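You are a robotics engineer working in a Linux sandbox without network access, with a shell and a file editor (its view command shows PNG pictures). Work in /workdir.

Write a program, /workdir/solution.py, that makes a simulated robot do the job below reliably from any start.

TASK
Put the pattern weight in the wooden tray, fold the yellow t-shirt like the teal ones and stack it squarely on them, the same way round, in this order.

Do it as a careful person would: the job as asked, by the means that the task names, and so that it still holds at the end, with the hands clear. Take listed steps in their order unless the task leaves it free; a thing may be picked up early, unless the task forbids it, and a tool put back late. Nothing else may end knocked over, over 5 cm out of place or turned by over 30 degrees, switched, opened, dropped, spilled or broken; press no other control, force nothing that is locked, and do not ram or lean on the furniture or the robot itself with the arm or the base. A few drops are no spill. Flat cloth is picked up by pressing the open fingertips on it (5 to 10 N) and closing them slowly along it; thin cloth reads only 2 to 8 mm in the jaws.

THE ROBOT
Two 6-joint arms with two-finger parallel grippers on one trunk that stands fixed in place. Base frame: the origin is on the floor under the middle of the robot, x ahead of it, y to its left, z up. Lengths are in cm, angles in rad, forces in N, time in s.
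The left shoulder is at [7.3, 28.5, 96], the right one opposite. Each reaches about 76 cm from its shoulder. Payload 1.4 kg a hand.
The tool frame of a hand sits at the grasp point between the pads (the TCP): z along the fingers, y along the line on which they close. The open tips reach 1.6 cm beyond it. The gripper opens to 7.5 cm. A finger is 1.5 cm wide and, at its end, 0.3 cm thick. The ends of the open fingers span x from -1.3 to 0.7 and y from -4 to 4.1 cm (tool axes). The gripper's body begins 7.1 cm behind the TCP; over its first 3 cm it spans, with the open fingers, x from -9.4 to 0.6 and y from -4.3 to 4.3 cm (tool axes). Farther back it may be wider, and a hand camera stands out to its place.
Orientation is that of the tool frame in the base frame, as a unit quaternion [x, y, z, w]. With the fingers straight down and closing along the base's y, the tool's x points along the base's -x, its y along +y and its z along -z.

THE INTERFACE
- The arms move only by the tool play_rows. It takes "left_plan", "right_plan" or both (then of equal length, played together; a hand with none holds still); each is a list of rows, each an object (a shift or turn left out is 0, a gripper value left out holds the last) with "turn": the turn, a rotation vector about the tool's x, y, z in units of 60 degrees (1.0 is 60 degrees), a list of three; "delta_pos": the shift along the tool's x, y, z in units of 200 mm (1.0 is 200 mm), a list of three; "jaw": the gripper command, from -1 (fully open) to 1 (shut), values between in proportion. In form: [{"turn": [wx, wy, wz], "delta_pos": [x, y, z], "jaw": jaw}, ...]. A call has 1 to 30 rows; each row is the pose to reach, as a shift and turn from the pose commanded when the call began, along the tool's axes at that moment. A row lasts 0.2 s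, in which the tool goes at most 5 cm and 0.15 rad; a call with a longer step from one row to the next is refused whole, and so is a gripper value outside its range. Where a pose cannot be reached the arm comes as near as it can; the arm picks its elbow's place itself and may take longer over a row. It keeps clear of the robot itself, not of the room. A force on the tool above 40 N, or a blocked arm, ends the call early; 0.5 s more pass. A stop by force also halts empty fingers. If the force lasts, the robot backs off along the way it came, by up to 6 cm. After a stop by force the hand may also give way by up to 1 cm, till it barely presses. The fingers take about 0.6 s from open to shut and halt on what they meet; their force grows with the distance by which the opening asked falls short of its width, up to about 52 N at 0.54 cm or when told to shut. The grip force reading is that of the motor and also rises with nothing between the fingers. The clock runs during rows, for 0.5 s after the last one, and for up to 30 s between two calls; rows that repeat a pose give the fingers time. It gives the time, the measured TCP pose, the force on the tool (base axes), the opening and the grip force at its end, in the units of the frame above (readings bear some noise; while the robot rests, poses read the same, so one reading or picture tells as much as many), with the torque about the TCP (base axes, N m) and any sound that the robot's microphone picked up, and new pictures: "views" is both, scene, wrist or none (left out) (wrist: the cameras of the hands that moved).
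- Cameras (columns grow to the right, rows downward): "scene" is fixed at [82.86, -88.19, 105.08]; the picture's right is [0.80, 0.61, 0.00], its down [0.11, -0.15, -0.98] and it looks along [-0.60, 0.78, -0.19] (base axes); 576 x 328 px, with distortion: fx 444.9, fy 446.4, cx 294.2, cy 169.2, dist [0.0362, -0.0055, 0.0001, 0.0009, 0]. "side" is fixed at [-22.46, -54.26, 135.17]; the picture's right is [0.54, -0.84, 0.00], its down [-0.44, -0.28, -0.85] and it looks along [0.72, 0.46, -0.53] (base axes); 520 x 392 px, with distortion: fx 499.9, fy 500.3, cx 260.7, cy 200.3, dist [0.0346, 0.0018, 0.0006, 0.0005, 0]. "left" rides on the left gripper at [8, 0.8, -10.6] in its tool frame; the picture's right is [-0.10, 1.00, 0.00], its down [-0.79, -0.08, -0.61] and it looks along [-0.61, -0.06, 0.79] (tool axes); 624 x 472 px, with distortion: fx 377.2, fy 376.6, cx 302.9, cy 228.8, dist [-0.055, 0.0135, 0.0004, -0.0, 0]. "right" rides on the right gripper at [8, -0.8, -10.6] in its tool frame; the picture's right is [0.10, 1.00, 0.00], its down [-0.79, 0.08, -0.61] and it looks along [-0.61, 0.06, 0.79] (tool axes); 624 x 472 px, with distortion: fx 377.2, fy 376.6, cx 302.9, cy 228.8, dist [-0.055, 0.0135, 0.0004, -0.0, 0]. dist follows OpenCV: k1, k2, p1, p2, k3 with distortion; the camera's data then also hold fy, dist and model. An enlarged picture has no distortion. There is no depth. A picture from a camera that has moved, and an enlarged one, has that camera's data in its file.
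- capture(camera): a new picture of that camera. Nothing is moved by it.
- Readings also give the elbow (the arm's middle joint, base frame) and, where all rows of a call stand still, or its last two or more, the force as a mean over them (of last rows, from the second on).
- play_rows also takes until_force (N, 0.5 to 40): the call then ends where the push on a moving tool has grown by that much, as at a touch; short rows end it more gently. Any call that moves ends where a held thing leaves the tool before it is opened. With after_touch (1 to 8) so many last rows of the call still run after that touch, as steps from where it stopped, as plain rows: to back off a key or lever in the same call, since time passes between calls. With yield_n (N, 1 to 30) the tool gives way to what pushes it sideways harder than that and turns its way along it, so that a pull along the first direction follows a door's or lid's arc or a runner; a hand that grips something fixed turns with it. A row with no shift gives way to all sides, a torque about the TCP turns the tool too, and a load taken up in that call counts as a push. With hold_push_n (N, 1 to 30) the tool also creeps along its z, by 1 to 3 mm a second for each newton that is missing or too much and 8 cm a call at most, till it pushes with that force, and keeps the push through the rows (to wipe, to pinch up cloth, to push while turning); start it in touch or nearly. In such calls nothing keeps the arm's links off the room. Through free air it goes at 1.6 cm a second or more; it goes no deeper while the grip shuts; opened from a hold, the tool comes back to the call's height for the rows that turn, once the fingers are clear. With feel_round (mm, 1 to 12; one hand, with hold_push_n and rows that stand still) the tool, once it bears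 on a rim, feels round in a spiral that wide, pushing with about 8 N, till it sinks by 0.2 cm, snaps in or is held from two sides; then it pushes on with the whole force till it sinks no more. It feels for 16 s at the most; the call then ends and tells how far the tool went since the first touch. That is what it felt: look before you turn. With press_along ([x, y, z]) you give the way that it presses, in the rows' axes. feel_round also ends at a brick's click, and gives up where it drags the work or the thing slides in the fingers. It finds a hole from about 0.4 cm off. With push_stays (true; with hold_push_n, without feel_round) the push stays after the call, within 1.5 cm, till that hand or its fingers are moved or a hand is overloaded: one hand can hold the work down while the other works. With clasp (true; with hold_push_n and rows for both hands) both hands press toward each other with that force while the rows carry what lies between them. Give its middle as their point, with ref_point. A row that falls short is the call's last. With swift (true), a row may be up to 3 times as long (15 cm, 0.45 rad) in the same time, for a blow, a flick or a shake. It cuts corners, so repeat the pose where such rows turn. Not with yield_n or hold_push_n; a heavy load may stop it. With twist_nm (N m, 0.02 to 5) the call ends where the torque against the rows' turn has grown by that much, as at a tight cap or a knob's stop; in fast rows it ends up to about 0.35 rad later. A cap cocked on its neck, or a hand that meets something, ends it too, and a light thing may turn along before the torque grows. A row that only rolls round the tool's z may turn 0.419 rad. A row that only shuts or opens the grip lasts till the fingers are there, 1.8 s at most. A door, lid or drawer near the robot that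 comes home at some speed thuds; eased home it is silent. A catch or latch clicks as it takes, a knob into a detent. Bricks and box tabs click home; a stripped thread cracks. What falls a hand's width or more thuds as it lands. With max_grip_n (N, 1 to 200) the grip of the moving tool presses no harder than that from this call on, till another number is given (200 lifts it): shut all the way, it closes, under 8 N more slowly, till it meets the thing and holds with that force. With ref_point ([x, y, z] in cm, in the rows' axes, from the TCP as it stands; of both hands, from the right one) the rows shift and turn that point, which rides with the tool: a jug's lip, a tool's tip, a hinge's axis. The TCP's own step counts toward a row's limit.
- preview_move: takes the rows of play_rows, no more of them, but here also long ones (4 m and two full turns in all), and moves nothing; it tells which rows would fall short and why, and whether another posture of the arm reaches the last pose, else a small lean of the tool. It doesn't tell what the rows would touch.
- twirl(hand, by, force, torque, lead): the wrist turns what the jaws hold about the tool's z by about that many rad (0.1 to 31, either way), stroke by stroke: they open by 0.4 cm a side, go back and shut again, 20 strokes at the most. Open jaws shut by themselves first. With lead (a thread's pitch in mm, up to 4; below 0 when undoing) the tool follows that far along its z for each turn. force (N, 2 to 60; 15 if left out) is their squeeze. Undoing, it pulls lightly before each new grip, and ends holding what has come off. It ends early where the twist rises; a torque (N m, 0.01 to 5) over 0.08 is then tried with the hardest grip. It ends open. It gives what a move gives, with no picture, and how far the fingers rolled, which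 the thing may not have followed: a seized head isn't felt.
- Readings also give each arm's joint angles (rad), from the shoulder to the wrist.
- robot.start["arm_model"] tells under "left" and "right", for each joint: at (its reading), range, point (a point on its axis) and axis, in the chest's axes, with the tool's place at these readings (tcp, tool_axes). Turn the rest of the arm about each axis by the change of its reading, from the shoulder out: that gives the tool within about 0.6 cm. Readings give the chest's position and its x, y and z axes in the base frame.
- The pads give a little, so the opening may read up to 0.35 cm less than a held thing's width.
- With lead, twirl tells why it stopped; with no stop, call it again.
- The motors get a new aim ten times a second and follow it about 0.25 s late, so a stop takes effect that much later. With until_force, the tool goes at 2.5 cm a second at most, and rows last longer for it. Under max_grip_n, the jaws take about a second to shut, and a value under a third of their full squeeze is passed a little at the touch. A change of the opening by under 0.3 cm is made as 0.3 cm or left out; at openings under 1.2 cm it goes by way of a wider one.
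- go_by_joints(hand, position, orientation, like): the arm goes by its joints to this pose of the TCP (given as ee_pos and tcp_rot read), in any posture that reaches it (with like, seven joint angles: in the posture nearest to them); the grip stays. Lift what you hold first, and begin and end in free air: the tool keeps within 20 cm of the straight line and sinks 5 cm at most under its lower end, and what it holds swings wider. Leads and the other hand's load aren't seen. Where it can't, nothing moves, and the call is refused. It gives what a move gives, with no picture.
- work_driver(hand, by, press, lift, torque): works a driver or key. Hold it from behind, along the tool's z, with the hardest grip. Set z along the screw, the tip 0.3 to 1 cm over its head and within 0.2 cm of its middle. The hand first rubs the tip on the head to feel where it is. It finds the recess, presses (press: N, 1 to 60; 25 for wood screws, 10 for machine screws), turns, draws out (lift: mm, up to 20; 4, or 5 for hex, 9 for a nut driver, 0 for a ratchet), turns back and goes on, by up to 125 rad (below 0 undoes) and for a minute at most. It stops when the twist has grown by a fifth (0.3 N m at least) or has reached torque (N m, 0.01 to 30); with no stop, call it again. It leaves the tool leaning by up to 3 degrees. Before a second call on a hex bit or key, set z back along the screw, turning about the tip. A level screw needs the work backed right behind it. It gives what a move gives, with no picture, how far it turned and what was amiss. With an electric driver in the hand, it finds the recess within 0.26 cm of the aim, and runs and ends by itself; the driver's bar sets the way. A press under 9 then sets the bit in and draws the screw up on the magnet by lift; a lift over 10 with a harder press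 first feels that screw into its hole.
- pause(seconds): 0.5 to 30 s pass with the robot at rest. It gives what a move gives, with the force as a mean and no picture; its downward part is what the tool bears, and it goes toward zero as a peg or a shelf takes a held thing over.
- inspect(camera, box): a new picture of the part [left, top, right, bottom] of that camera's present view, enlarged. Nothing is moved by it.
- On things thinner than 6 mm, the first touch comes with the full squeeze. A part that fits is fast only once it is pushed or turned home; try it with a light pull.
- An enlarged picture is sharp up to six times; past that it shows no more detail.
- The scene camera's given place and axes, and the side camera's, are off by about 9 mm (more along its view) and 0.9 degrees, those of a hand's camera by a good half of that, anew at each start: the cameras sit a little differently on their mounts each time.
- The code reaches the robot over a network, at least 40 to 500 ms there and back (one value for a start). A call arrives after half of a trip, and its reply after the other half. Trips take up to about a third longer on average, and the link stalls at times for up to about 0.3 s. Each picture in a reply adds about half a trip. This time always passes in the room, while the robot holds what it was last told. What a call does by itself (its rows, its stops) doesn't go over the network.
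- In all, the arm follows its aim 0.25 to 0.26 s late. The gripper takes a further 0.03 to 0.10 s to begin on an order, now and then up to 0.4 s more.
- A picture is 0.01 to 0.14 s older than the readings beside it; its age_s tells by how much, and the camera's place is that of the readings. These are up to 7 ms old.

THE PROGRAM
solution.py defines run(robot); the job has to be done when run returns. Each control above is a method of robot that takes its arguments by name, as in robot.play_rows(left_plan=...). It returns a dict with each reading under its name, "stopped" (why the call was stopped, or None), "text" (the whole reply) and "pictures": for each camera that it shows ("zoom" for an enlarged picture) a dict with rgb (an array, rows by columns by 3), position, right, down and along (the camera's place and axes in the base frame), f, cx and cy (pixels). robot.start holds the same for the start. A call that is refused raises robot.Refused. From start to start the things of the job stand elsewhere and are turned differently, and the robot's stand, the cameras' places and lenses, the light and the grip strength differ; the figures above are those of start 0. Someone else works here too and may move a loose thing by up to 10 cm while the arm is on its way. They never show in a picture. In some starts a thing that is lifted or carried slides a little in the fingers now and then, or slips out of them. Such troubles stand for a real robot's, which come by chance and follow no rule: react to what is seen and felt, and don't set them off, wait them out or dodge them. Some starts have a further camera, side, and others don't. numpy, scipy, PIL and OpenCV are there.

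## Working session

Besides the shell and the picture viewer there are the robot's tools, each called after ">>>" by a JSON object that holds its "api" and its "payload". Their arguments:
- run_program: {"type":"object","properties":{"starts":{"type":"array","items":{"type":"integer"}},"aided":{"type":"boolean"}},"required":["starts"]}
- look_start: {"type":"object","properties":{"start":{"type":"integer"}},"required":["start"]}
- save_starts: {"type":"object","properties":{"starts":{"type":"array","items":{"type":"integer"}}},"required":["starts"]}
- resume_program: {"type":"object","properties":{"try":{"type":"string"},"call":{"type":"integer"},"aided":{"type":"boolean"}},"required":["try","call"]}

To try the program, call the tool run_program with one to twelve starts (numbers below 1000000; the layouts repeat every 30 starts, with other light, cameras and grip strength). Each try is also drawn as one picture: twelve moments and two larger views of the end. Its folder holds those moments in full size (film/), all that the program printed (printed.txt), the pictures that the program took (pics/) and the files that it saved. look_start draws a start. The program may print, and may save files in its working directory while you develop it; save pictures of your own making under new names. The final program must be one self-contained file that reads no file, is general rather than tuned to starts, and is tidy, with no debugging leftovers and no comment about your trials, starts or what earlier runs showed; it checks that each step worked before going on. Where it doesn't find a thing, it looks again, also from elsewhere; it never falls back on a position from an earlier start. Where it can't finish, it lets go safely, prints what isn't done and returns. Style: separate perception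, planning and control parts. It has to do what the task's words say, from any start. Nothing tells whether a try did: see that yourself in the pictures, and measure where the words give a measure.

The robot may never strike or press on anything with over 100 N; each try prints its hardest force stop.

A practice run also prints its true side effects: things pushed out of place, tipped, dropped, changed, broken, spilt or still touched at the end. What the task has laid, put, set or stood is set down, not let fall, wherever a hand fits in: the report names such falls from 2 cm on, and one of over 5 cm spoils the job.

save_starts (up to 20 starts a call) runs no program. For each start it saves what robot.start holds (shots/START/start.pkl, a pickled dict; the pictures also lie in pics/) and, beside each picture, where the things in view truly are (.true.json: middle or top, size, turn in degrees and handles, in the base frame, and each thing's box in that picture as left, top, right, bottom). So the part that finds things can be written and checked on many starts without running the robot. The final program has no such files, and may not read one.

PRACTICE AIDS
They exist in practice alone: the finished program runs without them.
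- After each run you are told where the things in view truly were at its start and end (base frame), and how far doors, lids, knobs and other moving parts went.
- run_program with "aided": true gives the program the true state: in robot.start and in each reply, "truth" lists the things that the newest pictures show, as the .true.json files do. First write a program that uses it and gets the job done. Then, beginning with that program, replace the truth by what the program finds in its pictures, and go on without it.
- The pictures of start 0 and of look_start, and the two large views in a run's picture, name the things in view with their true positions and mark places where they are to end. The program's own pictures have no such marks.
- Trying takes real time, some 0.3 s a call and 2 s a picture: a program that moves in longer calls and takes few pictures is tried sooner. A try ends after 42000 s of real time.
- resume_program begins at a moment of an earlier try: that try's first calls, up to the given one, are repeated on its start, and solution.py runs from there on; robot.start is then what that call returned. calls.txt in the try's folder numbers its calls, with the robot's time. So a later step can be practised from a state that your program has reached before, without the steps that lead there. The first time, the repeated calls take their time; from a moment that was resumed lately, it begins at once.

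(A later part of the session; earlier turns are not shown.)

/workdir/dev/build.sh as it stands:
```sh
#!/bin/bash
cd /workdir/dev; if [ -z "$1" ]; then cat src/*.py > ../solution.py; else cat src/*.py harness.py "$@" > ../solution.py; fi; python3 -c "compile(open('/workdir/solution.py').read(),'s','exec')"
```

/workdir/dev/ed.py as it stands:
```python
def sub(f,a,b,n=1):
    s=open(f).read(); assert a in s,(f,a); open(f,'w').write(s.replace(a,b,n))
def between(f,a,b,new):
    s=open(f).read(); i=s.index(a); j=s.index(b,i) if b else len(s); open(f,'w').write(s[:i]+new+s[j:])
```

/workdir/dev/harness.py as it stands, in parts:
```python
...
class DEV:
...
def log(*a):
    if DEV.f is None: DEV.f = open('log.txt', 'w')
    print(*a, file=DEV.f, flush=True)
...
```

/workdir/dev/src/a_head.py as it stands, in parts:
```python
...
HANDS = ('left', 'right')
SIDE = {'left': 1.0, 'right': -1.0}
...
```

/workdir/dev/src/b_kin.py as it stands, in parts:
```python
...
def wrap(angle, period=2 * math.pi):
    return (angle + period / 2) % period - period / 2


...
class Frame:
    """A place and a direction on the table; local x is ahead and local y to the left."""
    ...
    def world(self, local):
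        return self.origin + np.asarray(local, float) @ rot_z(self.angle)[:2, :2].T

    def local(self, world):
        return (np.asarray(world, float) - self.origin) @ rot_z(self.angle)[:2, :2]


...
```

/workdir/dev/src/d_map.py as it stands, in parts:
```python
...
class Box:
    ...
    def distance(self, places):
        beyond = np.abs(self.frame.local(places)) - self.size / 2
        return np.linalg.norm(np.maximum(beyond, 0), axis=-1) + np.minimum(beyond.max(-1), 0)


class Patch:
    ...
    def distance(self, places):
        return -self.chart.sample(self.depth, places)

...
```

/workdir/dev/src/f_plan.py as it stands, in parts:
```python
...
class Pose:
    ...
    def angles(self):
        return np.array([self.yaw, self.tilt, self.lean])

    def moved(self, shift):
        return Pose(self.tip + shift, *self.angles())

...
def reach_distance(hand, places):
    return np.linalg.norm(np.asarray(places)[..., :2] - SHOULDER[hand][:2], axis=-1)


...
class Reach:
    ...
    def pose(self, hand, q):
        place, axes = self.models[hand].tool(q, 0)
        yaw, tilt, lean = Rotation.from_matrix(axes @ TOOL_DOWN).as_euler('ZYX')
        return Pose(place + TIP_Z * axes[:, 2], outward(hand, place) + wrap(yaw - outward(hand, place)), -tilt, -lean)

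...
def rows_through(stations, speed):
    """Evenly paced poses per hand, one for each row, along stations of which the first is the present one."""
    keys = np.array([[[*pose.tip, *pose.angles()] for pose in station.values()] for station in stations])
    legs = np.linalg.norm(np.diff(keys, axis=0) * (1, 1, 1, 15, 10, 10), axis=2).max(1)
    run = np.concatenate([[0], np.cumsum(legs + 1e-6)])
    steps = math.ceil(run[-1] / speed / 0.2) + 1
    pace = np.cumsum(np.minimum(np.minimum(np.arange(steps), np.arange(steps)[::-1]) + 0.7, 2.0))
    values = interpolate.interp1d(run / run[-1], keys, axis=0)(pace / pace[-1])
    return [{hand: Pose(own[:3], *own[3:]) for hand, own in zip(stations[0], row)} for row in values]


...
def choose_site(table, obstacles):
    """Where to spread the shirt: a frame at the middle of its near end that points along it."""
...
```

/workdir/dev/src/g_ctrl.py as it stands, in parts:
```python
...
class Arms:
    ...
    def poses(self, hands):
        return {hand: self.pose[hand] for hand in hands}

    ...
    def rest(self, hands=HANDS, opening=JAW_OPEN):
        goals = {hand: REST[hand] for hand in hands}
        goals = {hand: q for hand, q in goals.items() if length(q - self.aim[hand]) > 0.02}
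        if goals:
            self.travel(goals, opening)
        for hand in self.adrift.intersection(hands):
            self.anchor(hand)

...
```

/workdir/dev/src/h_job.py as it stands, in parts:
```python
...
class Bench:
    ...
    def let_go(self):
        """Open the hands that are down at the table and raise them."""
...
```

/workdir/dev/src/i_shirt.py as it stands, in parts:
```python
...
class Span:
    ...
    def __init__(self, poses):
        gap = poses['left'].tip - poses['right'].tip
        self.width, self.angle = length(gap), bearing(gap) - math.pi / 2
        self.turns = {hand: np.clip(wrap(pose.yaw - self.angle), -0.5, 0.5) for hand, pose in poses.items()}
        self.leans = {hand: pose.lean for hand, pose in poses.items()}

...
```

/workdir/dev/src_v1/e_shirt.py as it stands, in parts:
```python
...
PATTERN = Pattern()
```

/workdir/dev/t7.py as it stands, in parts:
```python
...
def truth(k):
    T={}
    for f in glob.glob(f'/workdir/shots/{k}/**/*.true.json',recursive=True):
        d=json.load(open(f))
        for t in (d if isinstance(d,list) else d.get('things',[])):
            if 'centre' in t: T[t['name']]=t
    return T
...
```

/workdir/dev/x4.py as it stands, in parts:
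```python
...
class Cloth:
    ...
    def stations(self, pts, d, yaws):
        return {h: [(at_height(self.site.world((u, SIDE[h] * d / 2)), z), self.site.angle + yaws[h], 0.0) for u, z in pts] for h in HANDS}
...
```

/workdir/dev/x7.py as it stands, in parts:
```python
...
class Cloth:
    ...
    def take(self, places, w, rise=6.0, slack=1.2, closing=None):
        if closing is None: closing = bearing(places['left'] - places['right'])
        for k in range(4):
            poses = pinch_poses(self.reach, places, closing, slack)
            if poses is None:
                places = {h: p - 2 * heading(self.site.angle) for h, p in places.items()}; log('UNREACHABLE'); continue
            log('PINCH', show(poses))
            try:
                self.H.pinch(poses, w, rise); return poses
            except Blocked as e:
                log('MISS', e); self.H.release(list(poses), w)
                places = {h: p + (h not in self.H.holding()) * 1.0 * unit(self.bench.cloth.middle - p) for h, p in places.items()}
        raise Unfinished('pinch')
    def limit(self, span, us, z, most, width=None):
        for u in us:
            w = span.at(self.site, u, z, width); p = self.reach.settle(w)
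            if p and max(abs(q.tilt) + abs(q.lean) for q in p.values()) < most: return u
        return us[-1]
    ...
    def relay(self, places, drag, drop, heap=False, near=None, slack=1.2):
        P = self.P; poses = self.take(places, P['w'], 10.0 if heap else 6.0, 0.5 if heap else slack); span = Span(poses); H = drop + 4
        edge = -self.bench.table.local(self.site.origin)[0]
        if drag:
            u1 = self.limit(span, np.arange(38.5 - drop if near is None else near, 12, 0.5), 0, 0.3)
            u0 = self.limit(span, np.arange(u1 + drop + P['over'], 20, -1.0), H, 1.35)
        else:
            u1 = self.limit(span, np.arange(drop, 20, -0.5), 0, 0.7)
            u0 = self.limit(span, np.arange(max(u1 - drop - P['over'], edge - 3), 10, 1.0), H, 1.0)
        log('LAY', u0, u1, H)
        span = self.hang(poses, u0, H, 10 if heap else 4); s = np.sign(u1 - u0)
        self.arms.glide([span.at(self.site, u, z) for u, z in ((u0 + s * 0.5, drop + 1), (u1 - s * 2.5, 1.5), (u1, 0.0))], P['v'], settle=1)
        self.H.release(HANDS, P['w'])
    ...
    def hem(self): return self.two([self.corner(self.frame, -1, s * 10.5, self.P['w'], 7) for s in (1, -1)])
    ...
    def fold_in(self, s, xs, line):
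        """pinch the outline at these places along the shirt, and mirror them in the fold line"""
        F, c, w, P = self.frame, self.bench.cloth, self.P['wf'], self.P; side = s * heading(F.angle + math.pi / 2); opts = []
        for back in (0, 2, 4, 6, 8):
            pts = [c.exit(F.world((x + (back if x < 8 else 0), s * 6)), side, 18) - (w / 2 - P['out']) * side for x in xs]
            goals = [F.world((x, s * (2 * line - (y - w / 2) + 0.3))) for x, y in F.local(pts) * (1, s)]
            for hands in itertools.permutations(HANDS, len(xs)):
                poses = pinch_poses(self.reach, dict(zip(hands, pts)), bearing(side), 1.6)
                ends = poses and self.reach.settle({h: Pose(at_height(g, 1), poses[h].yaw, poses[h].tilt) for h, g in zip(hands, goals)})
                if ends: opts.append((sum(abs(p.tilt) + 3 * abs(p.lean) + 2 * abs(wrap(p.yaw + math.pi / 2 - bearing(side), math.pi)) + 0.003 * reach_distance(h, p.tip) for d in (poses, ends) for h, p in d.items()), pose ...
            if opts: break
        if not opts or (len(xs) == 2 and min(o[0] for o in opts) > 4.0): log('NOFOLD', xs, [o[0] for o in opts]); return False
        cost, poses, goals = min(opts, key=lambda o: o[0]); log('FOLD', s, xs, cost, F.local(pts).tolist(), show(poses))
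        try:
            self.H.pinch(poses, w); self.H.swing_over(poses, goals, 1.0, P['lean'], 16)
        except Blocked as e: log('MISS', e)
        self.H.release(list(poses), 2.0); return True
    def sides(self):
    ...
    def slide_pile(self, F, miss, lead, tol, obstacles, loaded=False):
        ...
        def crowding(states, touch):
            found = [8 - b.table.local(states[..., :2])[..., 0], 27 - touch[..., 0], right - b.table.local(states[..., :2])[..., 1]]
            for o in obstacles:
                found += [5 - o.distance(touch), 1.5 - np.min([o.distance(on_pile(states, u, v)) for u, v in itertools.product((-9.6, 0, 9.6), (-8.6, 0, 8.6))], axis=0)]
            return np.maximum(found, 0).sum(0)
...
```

```bash
cd /workdir/dev; cat >> harness.py <<'E'
def shirt_truth():
    t = DEV.truth.get('yellow t-shirt'); return t and (t['lies_open'], round(t['top_z'] - 74, 1))
E
python3 - <<'E'
from ed import *
f='src/f_plan.py'
between(f,"def choose_site(","def far_corners",'''def choose_site(table, obstacles):
    """Where to spread the shirt: a frame at the place of its collar that points toward its hem."""
    body = np.array(list(itertools.product(np.linspace(2.5, PATTERN.LENGTH + 1, 8), np.linspace(-14, 14, 7))))
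    sleeves = np.array(list(itertools.product((9, 16), (-19, -16, 16, 19))))
    best = []
    for x, y, angle in itertools.product(np.arange(23, 46, 1.0), np.arange(-30, 31, 1.5), np.radians(np.arange(-50, 51, 10))):
        site = Frame(np.array([x, y]), angle)
        far = max(reach_distance(hand, site.world((PATTERN.LENGTH - 3, 8 * SIDE[hand]))) for hand in HANDS)
        shoulders = {hand: site.world((4, 11 * SIDE[hand])) for hand in HANDS}
        cost = far + 12 * abs(wrap(angle - table.angle))
        cost += sum(1.5 * max(28 - reach_distance(hand, place), 0) + 3 * max(27 - place[0], 0) for hand, place in shoulders.items())
        for points, weight in ((site.world(body), 8.0), (site.world(sleeves), 2.0)):
            room = min(table.local(points)[:, 0].min(), *(box.distance(points).min() for box in obstacles))
            cost += weight * max(1.5 - room, 0)
        best.append((cost, site))
    return min(best, key=lambda option: option[0])[1]


''')
E
./build.sh x7.py; for k in 0 ; do K=$k python3 fake.py 7; done; cut -c1-210 ../tmp/fake/log.txt | grep -v '^[0-9]' | grep -v CHART| tail -50
```

```text
0 hem 1 1
py", line 838, in track
    raise Blocked(f'{[np.round(pose.tip).tolist() for pose in wanted.values()]} is out of reach')
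<run_path>.Blocked: [[20.0, -1.0, 114.0], [20.0, 1.0, 114.0]] is out of reach

real 10
7 152.60000000000002
{'w': 4.0, 'wf': 3.0, 'lean': 0.6, 'hin': 1.5, 'sx': 26.0, 'sy': 9.5, 'over': 3, 'v': 25, 'ta': 1.45, 'out': 0.4, 'line': 8.3, 'hy': 6.0, 'pp': 'side', 'wp': 4.0, 'pout': 0.5, 'pover': 2, 'pz': 0.5, 'tw': 'hem'
misfit 0.21859252262017626 friction [[0.15, 0.48, 0.4, 0.36, 0.27, 0.24], [0.15, 0.48, 0.4, 0.36, 0.27, 0.24]] options 3429
weight [ 28.  -24.3] [27.9, -25.6, 75.8] tray Box(frame=Frame(origin=array([34.1, 28. ]), angle=np.float64(3.169092959016807)), size=array([18.5, 11.7])) table Frame(origin=array([16.7, -0.7]), angle=np.float64
site Frame(origin=array([23.,  0.]), angle=np.float64(0.0))
LOOK heap (0.26, 7.0) -19 area 279 score 0 None
PINCH {'l': (array([30.2,  9.7]), array([-64,  12,   0])), 'r': (array([46.5, -2.2]), array([66,  0,  0]))}
LAY 43.0 2.5 41.5
HANG 19.700385034834255 [[33.2, 1.1, 74.2], [27.7, 3.8, 74.3], [29.3, 5.3, 74.4], [42.5, -2.6, 74.1]]
LOOK r0 (0.26, 7.0) -19 area 1084 score 120 Frame(origin=array([57.1,  0. ]), angle=np.float64(3.141592653589793))
PINCH {'l': (array([55.5, 11.7]), array([ 1, 10,  0])), 'r': (array([ 55.6, -11.7]), array([ 0, 10,  0]))}
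LAY -3.0 37.3 41.3
HANG 22.900213674238106 [[33.2, 1.1, 74.2], [27.7, 3.8, 74.3], [29.3, 5.3, 74.4], [42.5, -2.6, 74.1]]
LOOK r1 (0.26, 7.0) -19 area 1089 score 122 Frame(origin=array([61.6,  0.1]), angle=np.float64(3.141592653589793))
PINCH {'l': (array([60. , 11.7]), array([-1, 20,  0])), 'r': (array([ 60.1, -11.7]), array([ 1, 20,  0]))}
LOOK twist (0.26, 7.0) -19 area 1080 score 0 Frame(origin=array([61.6,  0.1]), angle=np.float64(3.141592653589793))
PINCH {'r': (array([33. ,  4.7]), array([69, 29,  0])), 'l': (array([54.9,  2. ]), array([-47,  19,   0]))}
LAY -3.0 37.3 41.3
HANG 21.592276405689756 [[33.2, 1.1, 74.2], [27.7, 3.8, 74.3], [29.3, 5.3, 74.4], [42.5, -2.6, 74.1]]
Traceback (most recent call last):
  File "/workdir/solution.py", line 1578, in devrun
    try: body(robot)
         ~~~~^^^^^^^
  File "/workdir/solution.py", line 1767, in body
    C.relay(C.twist(C.hem(), 37.3), False, 37.3, slack=0.3); C.look('r2', angle=back.angle)
    ~~~~~~~^^^^^^^^^^^^^^^^^^^^^^^^^^^^^^^^^^^^^^^^^^^^^^^^
  File "/workdir/solution.py", line 1642, in relay
    self.arms.glide([span.at(self.site, u, z) for u, z in ((u0 + s * 0.5, drop + 1), (u1 - s * 2.5, 1.5), (u1, 0.0))], P['v'], settle=1)
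    ~~~~~~~~~~~~~~~^^^^^^^^^^^^^^^^^^^^^^^^^^^^^^^^^^^^^^^^^^^^^^^^^^^^^^^^^^^^^^^^^^^^^^^^^^^^^^^^^^^^^^^^^^^^^^^^^^^^^^^^^^^^^^^^^^^^^
  File "/workdir/solution.py", line 1234, in glide
    self.follow(rows_through([self.poses(stations[0]), *stations], speed), [opening], **options)
    ~~~~~~~~~~~^^^^^^^^^^^^^^^^^^^^^^^^^^^^^^^^^^^^^^^^^^^^^^^^^^^^^^^^^^^^^^^^^^^^^^^^^^^^^^^^^
  File "/workdir/solution.py", line 1228, in follow
    track = self.reach.track(rows, stiffness, self.poses(rows[0]))
  File "/workdir/solution.py", line 838, in track
    raise Blocked(f'{[np.round(pose.tip).tolist() for pose in wanted.values()]} is out of reach')
<run_path>.Blocked: [[20.0, -1.0, 114.0], [20.0, 1.0, 114.0]] is out of reach
```

```bash
cd /workdir/dev; python3 - <<'E'
from ed import *
sub('src/f_plan.py',"keys = np.array([[[*pose.tip, *pose.angles()] for pose in station.values()] for station in stations])","keys = np.array([[[*station[hand].tip, *station[hand].angles()] for hand in stations[0]] for station in stations])")
E
./build.sh x7.py; for k in 0 ; do K=$k python3 fake.py 7; done; cut -c1-230 ../tmp/fake/log.txt | grep -v '^[0-9]' | grep -v CHART| tail -n +16
```

```text
0 hem 1 1
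[(0.26, False), (0.26, False), (0.26, False), (0.26, False)]
t(37.3 -49.0 37) 0(37.2 -48.8 34) > t(37.3 -49.0 37) 0(37.2 -48.8 34)
real 17
7 433.8
PINCH {'r': (array([33. ,  4.7]), array([69, 29,  0])), 'l': (array([54.9,  2. ]), array([-47,  19,   0]))}
LAY -3.0 37.3 41.3
HANG 21.592276405689756 [[33.2, 1.1, 74.2], [27.7, 3.8, 74.3], [29.3, 5.3, 74.4], [42.5, -2.6, 74.1]]
LOOK r2 (0.26, 7.0) -19 area 1090 score 124 Frame(origin=array([61.6,  0.1]), angle=np.float64(3.141592653589793))
PINCH {'l': (array([27.5, 10.4]), array([-42,   7,   1])), 'r': (array([ 27.5, -10.3]), array([42,  8, -1]))}
LAY 40.5 4.299999999999997 38.2
HANG 20.200000000000003 [[33.2, 1.1, 74.2], [27.7, 3.8, 74.3], [29.3, 5.3, 74.4], [42.5, -2.6, 74.1]]
LOOK r3 (0.26, 7.0) -19 area 1089 score 123 Frame(origin=array([61.6,  0.1]), angle=np.float64(3.141592653589793))
NOFOLD [26.0, np.float64(1.8999999999999972)] [np.float64(5.761818585804995), np.float64(5.695649270087986)]
FOLD 1 [26.0] 0.22234568531357496 [[25.999999999999996, 18.6]] {'r': (array([ 35.6, -18.5]), array([0, 0, 0]))}
NOFOLD [26.0, np.float64(1.9)] [np.float64(6.56600776155779), np.float64(5.792789353305644)]
FOLD -1 [26.0] 0.22172946967170187 [[26.000000000000004, -18.5]] {'l': (array([35.6, 18.6]), array([0, 0, 0]))}
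LOOK s1 (0.26, 7.0) -19 area 1086 score 0 Frame(origin=array([61.6,  0.1]), angle=np.float64(3.141592653589793))
FOLD 1 [np.float64(1.8999999999999972)] 1.8100212841629322 [[1.899999999999997, 12.3]] {'r': (array([ 59.7, -12.2]), array([10, 18,  0]))}
FOLD -1 [np.float64(1.9)] 1.8043893871041146 [[1.9000000000000001, -12.100000000000001]] {'l': (array([59.7, 12.2]), array([-10,  18,   0]))}
LOOK strip (0.26, 7.0) -19 area 671 score 0 Frame(origin=array([61.6,  0.1]), angle=np.float64(3.141592653589793))
worst 1 25.176041242279936 9.01177478461238
worst -1 30.566229431913786 8.90706335208668
strip [ 0.  38.4] 0.04613524032384486
PINCH {'l': (array([25.6,  6.1]), array([  3, -13,  10])), 'r': (array([25.4, -5.9]), array([ -5, -14, -10]))}
LOOK half (0.26, 7.0) -19 area 317 score 0 Frame(origin=array([61.6,  0.1]), angle=np.float64(3.141592653589793))
packet Box(frame=Frame(origin=array([52.,  0.]), angle=np.float64(6.285134410099774)), size=array([18.2, 17.5]))
PLAN 37.82374437061055 [(1, -4.0, 15.0), (1, 1.3, 15.0)]
PUSH {'r': (array([ 41.1, -59.8]), array([-53,   0,   0]))} {'r': (array([ 28.3, -39. ]), array([-122,    0,    0]))} w 7.5 expect [ 36.3 -33.8] -29
PLAN 20.356958365438246 [(1, 1.3, 15.0)]
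PUSH {'r': (array([ 31.7, -44.7]), array([-119,    0,    0]))} {'r': (array([ 41.3, -28.4]), array([-97,   0,   0]))} w 7.5 expect [ 41.  -19.7] -8
PINCH {'l': (array([44.3,  7.3]), array([3, 2, 6])), 'r': (array([44.3, -7. ]), array([-3,  1, -6]))}
STACK 13.321790205433429 -8.178209794566571 -0.13742727968228596
PLAN 37.910686782815176 [(3, -1.3, 15.0), (3, 4.0, 15.0)]
PUSH {'r': (array([43.9, -8.2]), array([ 82, -14,   0]))} {'r': (array([ 41.8, -27. ]), array([ 60, -14,   0]))} w 7.5 expect [ 36.3 -33.8] -29
PLAN 28.065552258626504 [(3, 4.0, 15.0)]
PUSH {'r': (array([ 38.6, -21.6]), array([ 61, -14,   0]))} {'r': (array([ 28.6, -43.9]), array([130, -14, -44]))} w 3.3 expect [ 37.2 -48. ] 37
```

```bash
cd /workdir/dev; sed -i 's/for o in opts) > 4.0/for o in opts) > 6.5/; s/1.5 - np.min(\[o.distance/3.5 - np.min([o.distance/' x7.py; ./build.sh x7.py; for a in "6 0" "9 4" "29 2" "1 7" "27 11" "0 1" "28 5"; do set -- $a; echo == $a; K=$2 python3 fake.py $1 | tail -3 | cut -c1-200;  grep -E '^(site|NOFOLD|SHORT|UNREACH|PLAN|STACK|LAY|MISS)' ../tmp/fake/log.txt | cut -c1-120 | sed 's/np.float64//g' | tr '\n' ';'; echo; done
```

```text
== 6 0
t(51.3 -36.9 -36) 0(51.4 -36.5 -39) > t(51.3 -36.9 -36) 0(51.4 -36.5 -39)
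real 18
6 422.99999999999994
site Frame(origin=array([26.,  0.]), angle=(0.0));LAY 38.5 -1.0 41.5;LAY -2.75 37.3 41.3;LAY -2.75 37.3 41.3;LAY 41.5 4.299999999999997 38.2;MISS the arms would meet;PLAN 33.14602413548148 [(3, 4.0, 1.5), (1, 4.0, 12.5), (1, -4.0, 3.0)];PLAN 31.022709610362607 [(1, 4.0, 12.5), (1, -4.0, 3.0)];PLAN 4.3397489378498015 [(1, -4.0, 3.0)];STACK 14.42709851015189 -7.07290148984811 0.22181524061493896;PLAN 23.84005224777031 [(3, -2.6, 12.5), (0, -4.0, 3.0)];PLAN 5.562868075867868 [(0, -4.0, 3.0)];
== 9 4
t(40.6 -59.6 26) 0(40.8 -58.7 23) > t(40.6 -59.6 26) 0(40.8 -58.7 23)
real 19
9 413.60000000000014
site Frame(origin=array([ 26. , -10.5]), angle=(0.17453292519943295));LAY 41.5 1.0 41.5;LAY -3.0 37.3 41.3;LAY 40.5 4.299999999999997 38.2;NOFOLD [24, (1.5000000000000044)] [(9.47751719943348), (9.722717916122214)];PLAN 55.71867685757835 [(0, -4.0, 4.5), (1, 1.3, 15.0), (1, -1.3, 15.0)];PLAN 56.80810940221809 [(1, 1.3, 15.0), (1, -1.3, 15.0)];PLAN 28.060168622332142 [(1, -1.3, 15.0)];STACK 12.6 -8.9 -0.07811453067880514;PLAN 34.26021353212214 [(3, -1.3, 8.0), (3, 1.3, 10.0), (3, 1.3, 12.5)];PLAN 28.785738939306427 [(3, 1.3, 12.5), (3, 1.3, 10.0)];PLAN 12.820474467583622 [(3, 1.3, 10.0)];
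== 29 2
t(43.7 -55.6 12) 0(44.1 -54.6 10) > t(43.7 -55.6 12) 0(44.1 -54.6 10)
real 20
29 406.0
site Frame(origin=array([ 30., -12.]), angle=(0.17453292519943295));LAY 25.0 11.5 41.5;LAY -3.5 36.8 41.3;LAY 30.5 4.299999999999997 38.2;PLAN 49.629338222041255 [(1, -1.3, 6.0), (1, 0.0, 12.5), (1, 1.3, 10.0)];PLAN 38.798818538133375 [(1, 0.0, 12.5), (1, 1.3, 10.0)];PLAN 16.19847918675366 [(1, 1.3, 10.0)];STACK 12.6 -8.9 0.15390091177238574;PLAN 29.627362684550867 [(3, -1.3, 10.0), (3, 0.0, 12.5), (3, 1.3, 6.0)];PLAN 20.288434028833002 [(3, 0.0, 12.5), (3, 1.3, 6.0)];PLAN 7.799897381186949 [(3, 1.3, 6.0)];
== 1 7
t(58.0 -58.0 -14) 0(58.4 -57.7 -17) > t(58.0 -58.0 -14) 0(58.4 -57.7 -17)
real 22
1 513.0000000000002
site Frame(origin=array([ 27., -12.]), angle=(0.17453292519943295));LAY 40.5 0.0 41.5;LAY -3.0 37.3 41.3;LAY -3.0 37.3 41.3;LAY 41.5 4.299999999999997 38.2;LAY -3.0 37.3 41.3;NOFOLD [26.0, (1.7000000000000008)] [(9.885909452220304)];PLAN 68.73162802085092 [(1, 2.6, 8.0), (1, 1.3, 10.0), (1, 0.0, 15.0)];PLAN 51.15931204469682 [(1, 1.3, 10.0), (1, 0.0, 15.0)];PLAN 31.246270802630498 [(1, 0.0, 15.0)];PLAN 2.482533091735861 [];STACK 12.6 -8.9 0.22474045238050167;PLAN 40.214950338419285 [(3, -1.3, 15.0), (3, 2.6, 3.0), (3, -1.3, 12.5), (0, -1.3, 4.5)];PLAN 20.81373234937528 [(3, 2.6, 3.0), (3, -1.3, 12.5), (0, -1.3, 4.5)];PLAN 19.687522690557092 [(3, -1.3, 12.5), (0, -1.3, 4.5)];PLAN 6.037314211285745 [(0, -1.3, 4.5)];
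== 27 11
t(56.9 -31.7 -25) 0(57.2 -31.6 -28) > t(56.9 -31.7 -25) 0(57.2 -31.6 -28)
real 20
27 460.00000000000017
site Frame(origin=array([32.,  0.]), angle=(0.0));LAY 28.5 -1.0 41.5;LAY -2.748781538053483 35.8 41.3;LAY -2.748781538053483 33.3 41.3;LAY 39.5 4.299999999999997 38.2;PLAN 28.797867274881128 [(3, 2.6, 6.0), (1, 4.0, 15.0), (1, -4.0, 8.0)];PLAN 31.31780401500754 [(1, 4.0, 15.0), (1, -4.0, 8.0)];PLAN 16.993793823422667 [(1, -4.0, 8.0)];STACK 12.6 -8.9 0.4044603195635901;PLAN 28.437830820651108 [(3, -1.3, 12.5), (0, -2.6, 10.0)];PLAN 16.24030724186134 [(0, -2.6, 10.0)];
== 0 1
t(55.7 -61.7 -26) 0(55.9 -61.5 -29) > t(55.7 -61.7 -26) 0(55.9 -61.5 -29)
real 23
0 460.60000000000014
site Frame(origin=array([ 30. , -16.5]), angle=(0.17453292519943295));LAY 34.5 -1.0 41.5;LAY -4.957466148476557 34.8 41.3;LAY 32.5 4.299999999999997 38.2;PLAN 76.85725235815855 [(3, 4.0, 3.0), (1, 1.3, 12.5), (1, 1.3, 8.0), (1, 2.6, 12.5), (1, -4.0, 8.0)];PLAN 79.3478145565749 [(1, 1.3, 12.5), (1, 1.3, 4.5), (1, 2.6, 15.0), (1, -4.0, 8.0)];PLAN 52.89418124081861 [(1, 2.6, 12.5), (2, -1.3, 6.0), (1, 0.0, 4.5), (1, -1.3, 12.5)];PLAN 32.29158498822323 [(2, -1.3, 6.0), (1, 0.0, 4.5), (1, -1.3, 12.5)];PLAN 31.139257908726698 [(1, 0.0, 4.5), (1, -1.3, 12.5)];PLAN 22.227483932727942 [(1, -1.3, 12.5)];STACK 13.205949356075394 -8.294050643924606 0.08250583546458845;PLAN 45.2828954798493 [(3, 0.0, 15.0), (3, -1.3, 15.0), (0, -1.3, 12.5)];PLAN 30.954474170662863 [(3, -1.3, 15.0), (0, -1.3, 12.5)];PLAN 16.81699554706624 [(0, -1.3, 12.5)];
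== 28 5
t(47.8 -57.6 12) 0(48.2 -56.7 9) > t(47.8 -57.6 12) 0(48.2 -56.7 9)
real 22
28 433.3999999999999
site Frame(origin=array([ 30. , -16.5]), angle=(0.17453292519943295));LAY 36.5 -1.0 41.5;LAY -5.104869856201967 34.3 41.3;LAY -4.0 36.3 41.3;LAY 40.5 4.299999999999997 38.2;PLAN 53.666610956911185 [(0, -1.3, 1.5), (1, 0.0, 12.5), (1, 2.6, 8.0), (1, -1.3, 10.0)];PLAN 54.610885326974085 [(1, 0.0, 12.5), (1, 2.6, 8.0), (1, -1.3, 10.0)];PLAN 31.077195939150883 [(1, 2.6, 8.0), (1, -1.3, 10.0)];PLAN 17.382359660787543 [(1, -1.3, 10.0)];STACK 13.210346485026221 -8.289653514973779 0.1484693107047912;PLAN 31.39699631350969 [(3, 0.0, 12.5), (3, -1.3, 4.5), (3, 0.0, 12.5)];PLAN 18.931867278203693 [(3, -1.3, 4.5), (3, 0.0, 12.5)];PLAN 13.085239817448354 [(3, 0.0, 12.5)];
```

```bash
cd /workdir/dev; python3 - <<'E'
from ed import *
sub('src/f_plan.py',"    def moved(self, shift):",'''    def slant(self):
        """The angle between the fingers and straight down."""
        return math.acos(math.cos(self.tilt) * math.cos(self.lean))

    def moved(self, shift):''')
sub('x7.py',"max(abs(q.tilt) + abs(q.lean) for q in p.values()) < most","max(q.slant() for q in p.values()) < most")
sub('x7.py',"0, 0.3)","0, 0.4)");sub('x7.py',"H, 1.35)","H, 1.45)");sub('x7.py',"0, 0.7)","0, 0.72)")
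sub('x7.py',"""        except Blocked as e: log('MISS', e)
""","""        except Blocked as e:
            log('MISS', e); self.bench.let_go(); self.arms.rest(); return False
""")
sub('src/i_shirt.py',"self.leans = {hand: pose.lean for hand, pose in poses.items()}","self.leans = {hand: np.clip(pose.lean, -0.2, 0.2) for hand, pose in poses.items()}")
E
./build.sh x7.py; for a in "6 0" "29 2" "27 11" "0 1"; do set -- $a; echo == $a; K=$2 python3 fake.py $1 | tail -2 | cut -c1-200;  grep -E '^(site|NOFOLD|SHORT|UNREACH|STACK|LAY|MISS)' ../tmp/fake/log.txt | cut -c1-120 | sed 's/np.float64//g' | tr '\n' ';'; echo; done
```

```text
== 6 0
real 20
6 451.00000000000006
site Frame(origin=array([26.,  0.]), angle=(0.0));LAY 39.5 -1.0 41.5;LAY -2.75 37.3 41.3;LAY -2.75 37.3 41.3;LAY 41.5 4.299999999999997 38.2;MISS the arms would meet;STACK 14.676181133553573 -6.823818866446427 0.21593569238278576;
== 29 2
real 19
29 406.8
site Frame(origin=array([ 30., -12.]), angle=(0.17453292519943295));LAY 39.5 -1.0 41.5;LAY -3.0 37.3 41.3;LAY 41.5 4.299999999999997 38.2;STACK 12.6 -8.9 0.15390091177238574;
== 27 11
real 20
27 461.0000000000002
site Frame(origin=array([32.,  0.]), angle=(0.0));LAY 40.5 -1.0 41.5;LAY -2.748781538053483 37.3 41.3;LAY -2.748781538053483 37.3 41.3;LAY 43.5 4.299999999999997 38.2;STACK 12.6 -8.9 0.4044603195635901;
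== 0 1
real 24
0 461.40000000000015
site Frame(origin=array([ 30. , -16.5]), angle=(0.17453292519943295));LAY 39.5 -1.0 41.5;LAY -3.0 37.3 41.3;LAY 41.5 4.299999999999997 38.2;STACK 13.205949356075394 -8.294050643924606 0.08250583546458845;
```

```bash
cd /workdir/dev; ./build.sh x7.py; wc -l ../solution.py; ls ../runs | tail -3
```

```text
1791 ../solution.py
016_start25
016_start26
016_start7
```

>>> {"api": "run_program", "payload": {"starts": [6,7,10,11,14,15,16,19,21,24,25,26], "aided": true}}

```text
start 6: the program ran to its end; ended at 219 s after 79 calls; force stops 0; side effects: none; picture: runs/017_start6/film.png
truly, at the start (base frame, cm): pattern weight middle [48.9, -9.1, 75.8], turned -154.0 degrees; wooden tray top [50.0, 32.5, 74.5], turned 90.0 degrees; yellow t-shirt middle [55.1, 7.0, 76.4], its own corners (two of the hem, then the upper outer ends) [[53.2, 9.0, 74.2], [48.6, 13.2, 74.3], [50.7, 14.2, 74.4], [61.0, 2.8, 74.1]], the middle of its top edge [54.9, 18.9, 74.2], 26% lying open; folded teal t-shirt middle [51.3, -36.9, 77.0], turned -126.0 degrees; folded teal t-shirt middle [51.4, -36.5, 75.0], turned -129.0 degrees; wooden tray middle [50.0, 32.5, 75.1], turned -90.0 degrees
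truly, at the end (base frame, cm): pattern weight middle [48.9, 32.4, 76.3], turned -108.0 degrees; wooden tray top [50.0, 32.5, 74.5], turned 90.0 degrees; yellow t-shirt middle [42.0, -3.0, 75.8], its own corners (two of the hem, then the upper outer ends) [[52.3, 4.2, 75.0], [38.6, 5.7, 77.0], [41.8, 4.1, 74.1], [51.9, -18.2, 74.1]], the middle of its top edge [39.5, -3.4, 74.1], 35% lying open; wooden tray middle [50.0, 32.5, 75.1], turned -90.0 degrees; folded teal t-shirt middle [51.3, -36.9, 77.0], turned -126.0 degrees; folded teal t-shirt middle [51.4, -36.5, 75.0], turned -129.0 degrees
0 hem 1 1
                    ~~~~~^^^^^^^^^^^^^^^^^^^^^
  File "solution.py", line 1198, in send
    raise Blocked(self.reply['stopped'] or 'a pose is out of reach')
<run_path>.Blocked: a pose is out of reach

real 601

start 7: the program ran to its end; ended at 88 s after 34 calls; force stops 0; side effects: none; picture: runs/017_start7/film.png
truly, at the start (base frame, cm): pattern weight middle [27.9, -25.6, 75.8], turned -132.0 degrees; wooden tray top [35.0, 27.5, 74.5], turned 90.0 degrees; yellow t-shirt middle [35.6, -0.3, 76.4], its own corners (two of the hem, then the upper outer ends) [[33.2, 1.1, 74.2], [27.7, 3.8, 74.3], [29.3, 5.3, 74.4], [42.5, -2.6, 74.1]], the middle of its top edge [32.0, 11.1, 74.2], 26% lying open; wooden tray middle [35.0, 27.5, 75.1], turned -90.0 degrees; folded teal t-shirt middle [37.3, -49.0, 77.0], turned -53.0 degrees; folded teal t-shirt middle [37.2, -48.8, 75.0], turned -56.0 degrees
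truly, at the end (base frame, cm): pattern weight middle [21.8, -18.0, 75.8], turned -143.0 degrees; wooden tray top [35.0, 27.5, 74.5], turned 90.0 degrees; yellow t-shirt middle [35.6, -0.3, 76.4], its own corners (two of the hem, then the upper outer ends) [[33.2, 1.1, 74.2], [27.7, 3.8, 74.3], [29.3, 5.3, 74.4], [42.5, -2.6, 74.1]], the middle of its top edge [32.0, 11.1, 74.2], 26% lying open; folded teal t-shirt middle [37.3, -49.0, 77.0], turned -53.0 degrees; folded teal t-shirt middle [37.2, -48.8, 75.0], turned -56.0 degrees; wooden tray middle [35.0, 27.5, 75.1], turned -90.0 degrees
1 sh 1 21.5
~~~~~~~~~~~~^^
  File "solution.py", line 1386, in move_on
    raise Unfinished('the pattern weight or its tray is out of reach')
<run_path>.Unfinished: the pattern weight or its tray is out of reach

real 96

start 10: the program ran to its end; ended at 580 s after 232 calls; force stops 0; side effects: ct pile was pushed out of place; picture: runs/017_start10/film.png
truly, at the start (base frame, cm): pattern weight middle [37.5, -26.8, 75.8], turned -6.0 degrees; wooden tray top [35.0, 27.5, 74.5], turned 90.0 degrees; yellow t-shirt middle [40.2, -7.5, 76.4], its own corners (two of the hem, then the upper outer ends) [[39.0, -5.0, 74.2], [36.1, 0.4, 74.3], [38.3, 0.8, 74.4], [44.4, -13.3, 74.1]], the middle of its top edge [43.8, 3.9, 74.2], 26% lying open; wooden tray middle [35.0, 27.5, 75.1], turned -90.0 degrees; folded teal t-shirt middle [37.8, -44.9, 77.0], turned -73.0 degrees; folded teal t-shirt middle [38.1, -43.8, 75.0], turned -76.0 degrees
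truly, at the end (base frame, cm): pattern weight middle [35.3, 27.8, 76.3], turned 77.0 degrees; wooden tray top [35.0, 27.5, 74.5], turned 90.0 degrees; yellow t-shirt middle [54.1, 1.1, 75.5], its own corners (two of the hem, then the upper outer ends) [[56.6, 10.5, 74.2], [56.0, -12.1, 75.2], [61.0, -2.6, 74.4], [57.5, 4.2, 74.9]], the middle of its top edge [54.9, 1.9, 75.6], 33% lying open; wooden tray middle [35.0, 27.5, 75.1], turned -90.0 degrees; folded teal t-shirt middle [39.4, -27.4, 77.0], turned -84.0 degrees; folded teal t-shirt middle [39.7, -27.5, 75.0], turned -82.0 degrees; beeswax middle [69.0, 32.0, 75.1], turned 90.0 degrees
2 sh 13 front
[(0.59, True), (0.85, True), (0.7, False), (0.77, False), (0.86, False)]
                    ~~~~~^^^^^^^^^^^^^^^^^^^^^
  File "solution.py", line 1198, in send
    raise Blocked(self.reply['stopped'] or 'a pose is out of reach')
<run_path>.Blocked: a pose is out of reach

real 2159

start 11: the program ran to its end; ended at 230 s after 89 calls; force stops 0; side effects: ct tee is still touched; picture: runs/017_start11/film.png
truly, at the start (base frame, cm): pattern weight middle [48.1, -22.6, 75.8], turned -79.0 degrees; wooden tray top [50.0, 22.5, 74.5], turned 90.0 degrees; yellow t-shirt middle [46.4, -7.7, 76.4], its own corners (two of the hem, then the upper outer ends) [[45.1, -5.2, 74.2], [41.8, 0.0, 74.3], [44.1, 0.5, 74.4], [51.0, -13.2, 74.1]], the middle of its top edge [49.4, 3.9, 74.2], 26% lying open; wooden tray middle [50.0, 22.5, 75.1], turned -90.0 degrees; folded teal t-shirt middle [49.6, -43.9, 77.0], turned -91.0 degrees; folded teal t-shirt middle [50.2, -43.4, 75.0], turned -94.0 degrees
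truly, at the end (base frame, cm): pattern weight middle [49.5, 23.2, 76.3], turned -7.0 degrees; wooden tray top [50.0, 22.5, 74.5], turned 90.0 degrees; yellow t-shirt middle [43.6, -9.0, 75.7], its own corners (two of the hem, then the upper outer ends) [[54.8, -3.0, 74.2], [39.8, -1.4, 77.1], [43.2, -4.0, 75.0], [52.5, -27.6, 74.3]], the middle of its top edge [41.8, -10.5, 74.8], 33% lying open; wooden tray middle [50.0, 22.5, 75.1], turned -90.0 degrees; folded teal t-shirt middle [50.2, -43.4, 75.0], turned -94.0 degrees; folded teal t-shirt middle [49.6, -43.9, 77.0], turned -91.0 degrees
3 hem 21.5 4.5 1.0
                    ~~~~~^^^^^^^^^^^^^^^^^^^^^
  File "solution.py", line 1198, in send
    raise Blocked(self.reply['stopped'] or 'a pose is out of reach')
<run_path>.Blocked: a pose is out of reach

real 643

start 14: the program ran to its end; ended at 554 s after 236 calls; force stops 1, the hardest at 40 N; side effects: none; picture: runs/017_start14/film.png
truly, at the start (base frame, cm): pattern weight middle [52.7, -23.7, 75.8], turned 32.0 degrees; wooden tray top [50.0, 22.5, 74.5], turned 90.0 degrees; yellow t-shirt middle [49.8, -4.9, 76.4], its own corners (two of the hem, then the upper outer ends) [[48.6, -2.4, 74.2], [45.3, 2.9, 74.3], [47.5, 3.3, 74.4], [54.4, -10.4, 74.1]], the middle of its top edge [52.9, 6.7, 74.2], 26% lying open; wooden tray middle [50.0, 22.5, 75.1], turned -90.0 degrees; folded teal t-shirt middle [49.0, -45.0, 77.0], turned -61.0 degrees; folded teal t-shirt middle [49.1, -44.3, 75.0], turned -63.0 degrees
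truly, at the end (base frame, cm): pattern weight middle [49.6, 22.4, 76.3], turned 102.0 degrees; wooden tray top [50.0, 22.5, 74.5], turned 90.0 degrees; yellow t-shirt middle [66.2, -3.8, 75.7], its own corners (two of the hem, then the upper outer ends) [[61.7, 7.1, 75.1], [57.5, -11.9, 74.9], [67.0, -6.7, 75.1], [71.5, 0.5, 77.6]], the middle of its top edge [66.9, -5.1, 76.9], 37% lying open; folded teal t-shirt middle [47.5, -40.5, 75.0], turned -77.0 degrees; folded teal t-shirt middle [47.3, -40.7, 77.0], turned -77.0 degrees; wooden tray middle [50.0, 22.5, 75.1], turned -90.0 degrees
4 sh -1.45 1 1 24 front 3.0
[(0.65, True), (0.75, True), (0.47, False), (0.5, False), (0.58, False)]
 is out of reach')
<run_path>.Blocked: stopped in row 3 (right hand): the force on the tool passed its limit at 40 N (the readings are from after the stop); the commanded pose is now the measured one

real 1925

start 15: the program ran to its end; ended at 324 s after 137 calls; force stops 0; side effects: none; picture: runs/017_start15/film.png
truly, at the start (base frame, cm): pattern weight middle [37.9, -25.5, 75.8], turned 90.0 degrees; wooden tray top [45.0, 22.5, 74.5], turned 90.0 degrees; yellow t-shirt middle [41.9, -11.3, 76.4], its own corners (two of the hem, then the upper outer ends) [[40.0, -9.3, 74.2], [35.3, -5.3, 74.3], [37.3, -4.2, 74.4], [47.9, -15.2, 74.1]], the middle of its top edge [41.4, 0.7, 74.2], 27% lying open; wooden tray middle [45.0, 22.5, 75.1], turned -90.0 degrees; folded teal t-shirt middle [46.2, -53.2, 77.0], turned -60.0 degrees; folded teal t-shirt middle [46.2, -52.5, 75.0], turned -62.0 degrees
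truly, at the end (base frame, cm): pattern weight middle [44.5, 22.3, 76.3], turned 174.0 degrees; wooden tray top [45.0, 22.5, 74.5], turned 90.0 degrees; yellow t-shirt middle [56.5, -9.2, 75.3], its own corners (two of the hem, then the upper outer ends) [[60.7, 7.4, 74.4], [53.5, -8.2, 75.5], [58.3, -20.2, 75.0], [42.8, -1.7, 74.1]], the middle of its top edge [49.8, -18.7, 74.2], 44% lying open; wooden tray middle [45.0, 22.5, 75.1], turned -90.0 degrees; folded teal t-shirt middle [46.2, -52.5, 75.0], turned -62.0 degrees; folded teal t-shirt middle [46.2, -53.2, 77.0], turned -60.0 degrees
5 hem -1.45 2.0 0.6 15
 4
                        ~~~~~~~~~^^^^^^^^^^^^^^^^^^^^^^^^^^^^^^^^^^^^^^^^^^^^^^^^^^^^^^^^^^^^^^^
  File "solution.py", line 1623, in take
    raise Unfinished('pinch')
<run_path>.Unfinished: pinch

real 1144

start 16: the program ran to its end; ended at 710 s after 263 calls; force stops 0; side effects: none; picture: runs/017_start16/film.png
truly, at the start (base frame, cm): pattern weight middle [35.1, -23.3, 75.8], turned -11.0 degrees; wooden tray top [50.0, 27.5, 74.5], turned 90.0 degrees; yellow t-shirt middle [46.1, -3.0, 76.4], its own corners (two of the hem, then the upper outer ends) [[44.3, -0.9, 74.2], [39.9, 3.4, 74.3], [41.9, 4.3, 74.4], [51.9, -7.3, 74.1]], the middle of its top edge [46.2, 9.0, 74.2], 26% lying open; wooden tray middle [50.0, 27.5, 75.1], turned -90.0 degrees
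truly, at the end (base frame, cm): pattern weight middle [49.9, 27.6, 76.3], turned 44.0 degrees; wooden tray top [50.0, 27.5, 74.5], turned 90.0 degrees; yellow t-shirt middle [51.9, -49.7, 77.8], its own corners (two of the hem, then the upper outer ends) [[47.7, -42.3, 76.1], [58.9, -57.1, 77.0], [61.9, -60.2, 74.1], [37.8, -44.5, 74.1]], the middle of its top edge [59.1, -39.2, 75.1], 43% lying open; wooden tray middle [50.0, 27.5, 75.1], turned -90.0 degrees; folded teal t-shirt middle [49.7, -52.3, 77.0], turned -57.0 degrees; folded teal t-shirt middle [50.8, -51.0, 75.0], turned -56.0 degrees
6 sh 1 24 3.0
[(0.58, True), (0.86, True), (0.63, False), (0.71, False), (0.68, False)]
t(53.1 -48.3 35) 0(53.1 -47.9 33) > t(49.7 -52.3 33) 0(50.8 -51.0 34)
real 2548

start 19: the program ran to its end; ended at 238 s after 91 calls; force stops 0; side effects: ct tee is still touched; picture: runs/017_start19/film.png
truly, at the start (base frame, cm): pattern weight middle [58.0, -25.7, 75.8], turned 80.0 degrees; wooden tray top [40.0, 22.5, 74.5], turned 90.0 degrees; yellow t-shirt middle [45.9, -5.0, 76.4], its own corners (two of the hem, then the upper outer ends) [[44.5, -2.6, 74.2], [41.1, 2.6, 74.3], [43.4, 3.1, 74.4], [50.5, -10.5, 74.1]], the middle of its top edge [48.6, 6.7, 74.2], 26% lying open; wooden tray middle [40.0, 22.5, 75.1], turned -90.0 degrees; folded teal t-shirt middle [49.5, -50.2, 77.0], turned -85.0 degrees; folded teal t-shirt middle [50.0, -49.5, 75.0], turned -88.0 degrees
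truly, at the end (base frame, cm): pattern weight middle [39.9, 22.4, 76.3], turned 175.0 degrees; wooden tray top [40.0, 22.5, 74.5], turned 90.0 degrees; yellow t-shirt middle [41.8, -8.1, 75.6], its own corners (two of the hem, then the upper outer ends) [[53.3, -1.0, 74.3], [33.8, -0.1, 74.8], [43.9, -2.3, 74.3], [51.0, -25.1, 74.2]], the middle of its top edge [41.0, -9.9, 74.1], 36% lying open; wooden tray middle [40.0, 22.5, 75.1], turned -90.0 degrees; beeswax middle [74.0, 27.0, 75.1], turned 90.0 degrees
7 hem 1 1 7.0 front 1.2
                    ~~~~~^^^^^^^^^^^^^^^^^^^^^
  File "solution.py", line 1198, in send
    raise Blocked(self.reply['stopped'] or 'a pose is out of reach')
<run_path>.Blocked: a pose is out of reach

real 637

start 21: the program ran to its end; ended at 220 s after 85 calls; force stops 0; side effects: none; picture: runs/017_start21/film.png
truly, at the start (base frame, cm): pattern weight middle [31.0, -17.0, 75.8], turned 32.0 degrees; wooden tray top [45.0, 27.5, 74.5], turned 90.0 degrees; yellow t-shirt middle [48.7, 0.9, 76.4], its own corners (two of the hem, then the upper outer ends) [[47.1, 3.1, 74.2], [43.0, 7.8, 74.3], [45.2, 8.6, 74.4], [54.1, -3.9, 74.1]], the middle of its top edge [49.9, 12.8, 74.2], 26% lying open; wooden tray middle [45.0, 27.5, 75.1], turned -90.0 degrees; folded teal t-shirt middle [47.7, -47.8, 77.0], turned -97.0 degrees
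truly, at the end (base frame, cm): pattern weight middle [44.1, 27.9, 76.3], turned 91.0 degrees; wooden tray top [45.0, 27.5, 74.5], turned 90.0 degrees; yellow t-shirt middle [48.7, -2.2, 75.1], its own corners (two of the hem, then the upper outer ends) [[53.5, -5.8, 74.2], [57.2, 10.6, 74.2], [30.3, 8.8, 74.2], [46.8, -10.5, 74.1]], the middle of its top edge [37.6, -10.0, 74.2], 59% lying open; wooden tray middle [45.0, 27.5, 75.1], turned -90.0 degrees; folded teal t-shirt middle [48.2, -47.4, 75.0], turned -99.0 degrees
8 sh 15 15 0.9 0.0
; span = Span(poses); H = drop + 2; S = self.site
                        ~~~~~~~~~^^^^^^^^^^^^^^^^
  File "solution.py", line 1623, in take
    raise Unfinished('pinch')
<run_path>.Unfinished: pinch

real 738

start 24: the program ran to its end; ended at 319 s after 129 calls; force stops 0; side effects: none; picture: runs/017_start24/film.png
truly, at the start (base frame, cm): pattern weight middle [42.3, -24.1, 75.8], turned -41.0 degrees; wooden tray top [40.0, 22.5, 74.5], turned 90.0 degrees; yellow t-shirt middle [43.2, -4.5, 76.4], its own corners (two of the hem, then the upper outer ends) [[40.9, -2.8, 74.2], [35.6, 0.3, 74.3], [37.4, 1.8, 74.4], [49.8, -7.4, 74.1]], the middle of its top edge [40.6, 7.2, 74.2], 26% lying open; wooden tray middle [40.0, 22.5, 75.1], turned -90.0 degrees; folded teal t-shirt middle [45.9, -51.3, 77.0], turned -67.0 degrees; folded teal t-shirt middle [46.2, -50.2, 75.0], turned -70.0 degrees
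truly, at the end (base frame, cm): pattern weight middle [39.1, 23.2, 76.3], turned 34.0 degrees; wooden tray top [40.0, 22.5, 74.5], turned 90.0 degrees; yellow t-shirt middle [55.1, -6.1, 75.4], its own corners (two of the hem, then the upper outer ends) [[62.0, 9.3, 74.2], [55.0, -4.9, 76.1], [52.2, -9.1, 76.3], [44.8, -0.9, 74.1]], the middle of its top edge [42.4, -8.8, 76.7], 41% lying open; wooden tray middle [40.0, 22.5, 75.1], turned -90.0 degrees; beeswax middle [74.0, 27.0, 75.1], turned 90.0 degrees; folded teal t-shirt middle [46.2, -50.2, 75.0], turned -70.0 degrees
9 hem 24 0.3 5.0 4
 4
                        ~~~~~~~~~^^^^^^^^^^^^^^^^^^^^^^^^^^^^^^^^^^^^^^^^^^^^^^^^^^^^^^^^^^^^^^^
  File "solution.py", line 1623, in take
    raise Unfinished('pinch')
<run_path>.Unfinished: pinch

real 1096

start 25: the program ran to its end; ended at 758 s after 283 calls; force stops 1, the hardest at 40 N; side effects: ct pile was pushed out of place; ct tee is still touched; picture: runs/017_start25/film.png
truly, at the start (base frame, cm): pattern weight middle [36.4, -32.6, 75.8], turned -33.0 degrees; wooden tray top [45.0, 22.5, 74.5], turned 90.0 degrees; yellow t-shirt middle [53.9, -4.4, 76.4], its own corners (two of the hem, then the upper outer ends) [[52.1, -2.3, 74.2], [47.7, 1.9, 74.3], [49.7, 2.9, 74.4], [59.7, -8.7, 74.1]], the middle of its top edge [54.0, 7.6, 74.2], 26% lying open; wooden tray middle [45.0, 22.5, 75.1], turned -90.0 degrees
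truly, at the end (base frame, cm): pattern weight middle [44.5, 22.8, 76.3], turned 52.0 degrees; wooden tray top [45.0, 22.5, 74.5], turned 90.0 degrees; yellow t-shirt middle [49.2, -40.1, 78.7], its own corners (two of the hem, then the upper outer ends) [[48.7, -29.6, 79.8], [55.0, -29.2, 74.2], [50.6, -51.1, 74.4], [39.9, -44.0, 79.8]], the middle of its top edge [59.0, -35.5, 79.0], 33% lying open; folded teal t-shirt middle [49.6, -40.6, 77.0], turned -31.0 degrees; folded teal t-shirt middle [48.9, -41.8, 75.0], turned -50.0 degrees; wooden tray middle [45.0, 22.5, 75.1], turned -90.0 degrees
10 sh 1 1 21.5 4.0 4.5
[(0.67, True), (0.78, True), (0.51, False), (0.76, False), (0.9, False)]
 is out of reach')
<run_path>.Blocked: stopped in row 6 (right hand): the force on the tool passed its limit at 40 N (the readings are from after the stop); the commanded pose is now the measured one

real 2482

start 26: the program ran to its end; ended at 342 s after 137 calls; force stops 0; side effects: none; picture: runs/017_start26/film.png
truly, at the start (base frame, cm): pattern weight middle [37.7, -26.0, 75.8], turned -145.0 degrees; wooden tray top [50.0, 22.5, 74.5], turned 90.0 degrees; yellow t-shirt middle [51.4, -0.3, 76.4], its own corners (two of the hem, then the upper outer ends) [[50.1, 2.2, 74.2], [46.8, 7.4, 74.3], [49.0, 7.9, 74.4], [56.1, -5.8, 74.1]], the middle of its top edge [54.3, 11.4, 74.2], 26% lying open; wooden tray middle [50.0, 22.5, 75.1], turned -90.0 degrees; folded teal t-shirt middle [54.3, -52.5, 77.0], turned -78.0 degrees; folded teal t-shirt middle [54.7, -51.6, 75.0], turned -80.0 degrees
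truly, at the end (base frame, cm): pattern weight middle [49.2, 23.0, 76.3], turned -69.0 degrees; wooden tray top [50.0, 22.5, 74.5], turned 90.0 degrees; yellow t-shirt middle [52.8, -6.5, 75.3], its own corners (two of the hem, then the upper outer ends) [[63.9, 2.8, 75.7], [59.9, -8.4, 75.6], [49.7, -6.2, 74.9], [39.9, 8.5, 74.3]], the middle of its top edge [39.7, -11.2, 74.2], 48% lying open; wooden tray middle [50.0, 22.5, 75.1], turned -90.0 degrees; folded teal t-shirt middle [54.7, -51.6, 75.0], turned -80.0 degrees; folded teal t-shirt middle [54.3, -52.5, 77.0], turned -78.0 degrees
11 hem 13 8 35 front 5.0
 4
                        ~~~~~~~~~^^^^^^^^^^^^^^^^^^^^^^^^^^^^^^^^^^^^^^^^^^^^^^^^^^^^^^^^^^^^^^^
  File "solution.py", line 1623, in take
    raise Unfinished('pinch')
<run_path>.Unfinished: pinch

real 1067
```

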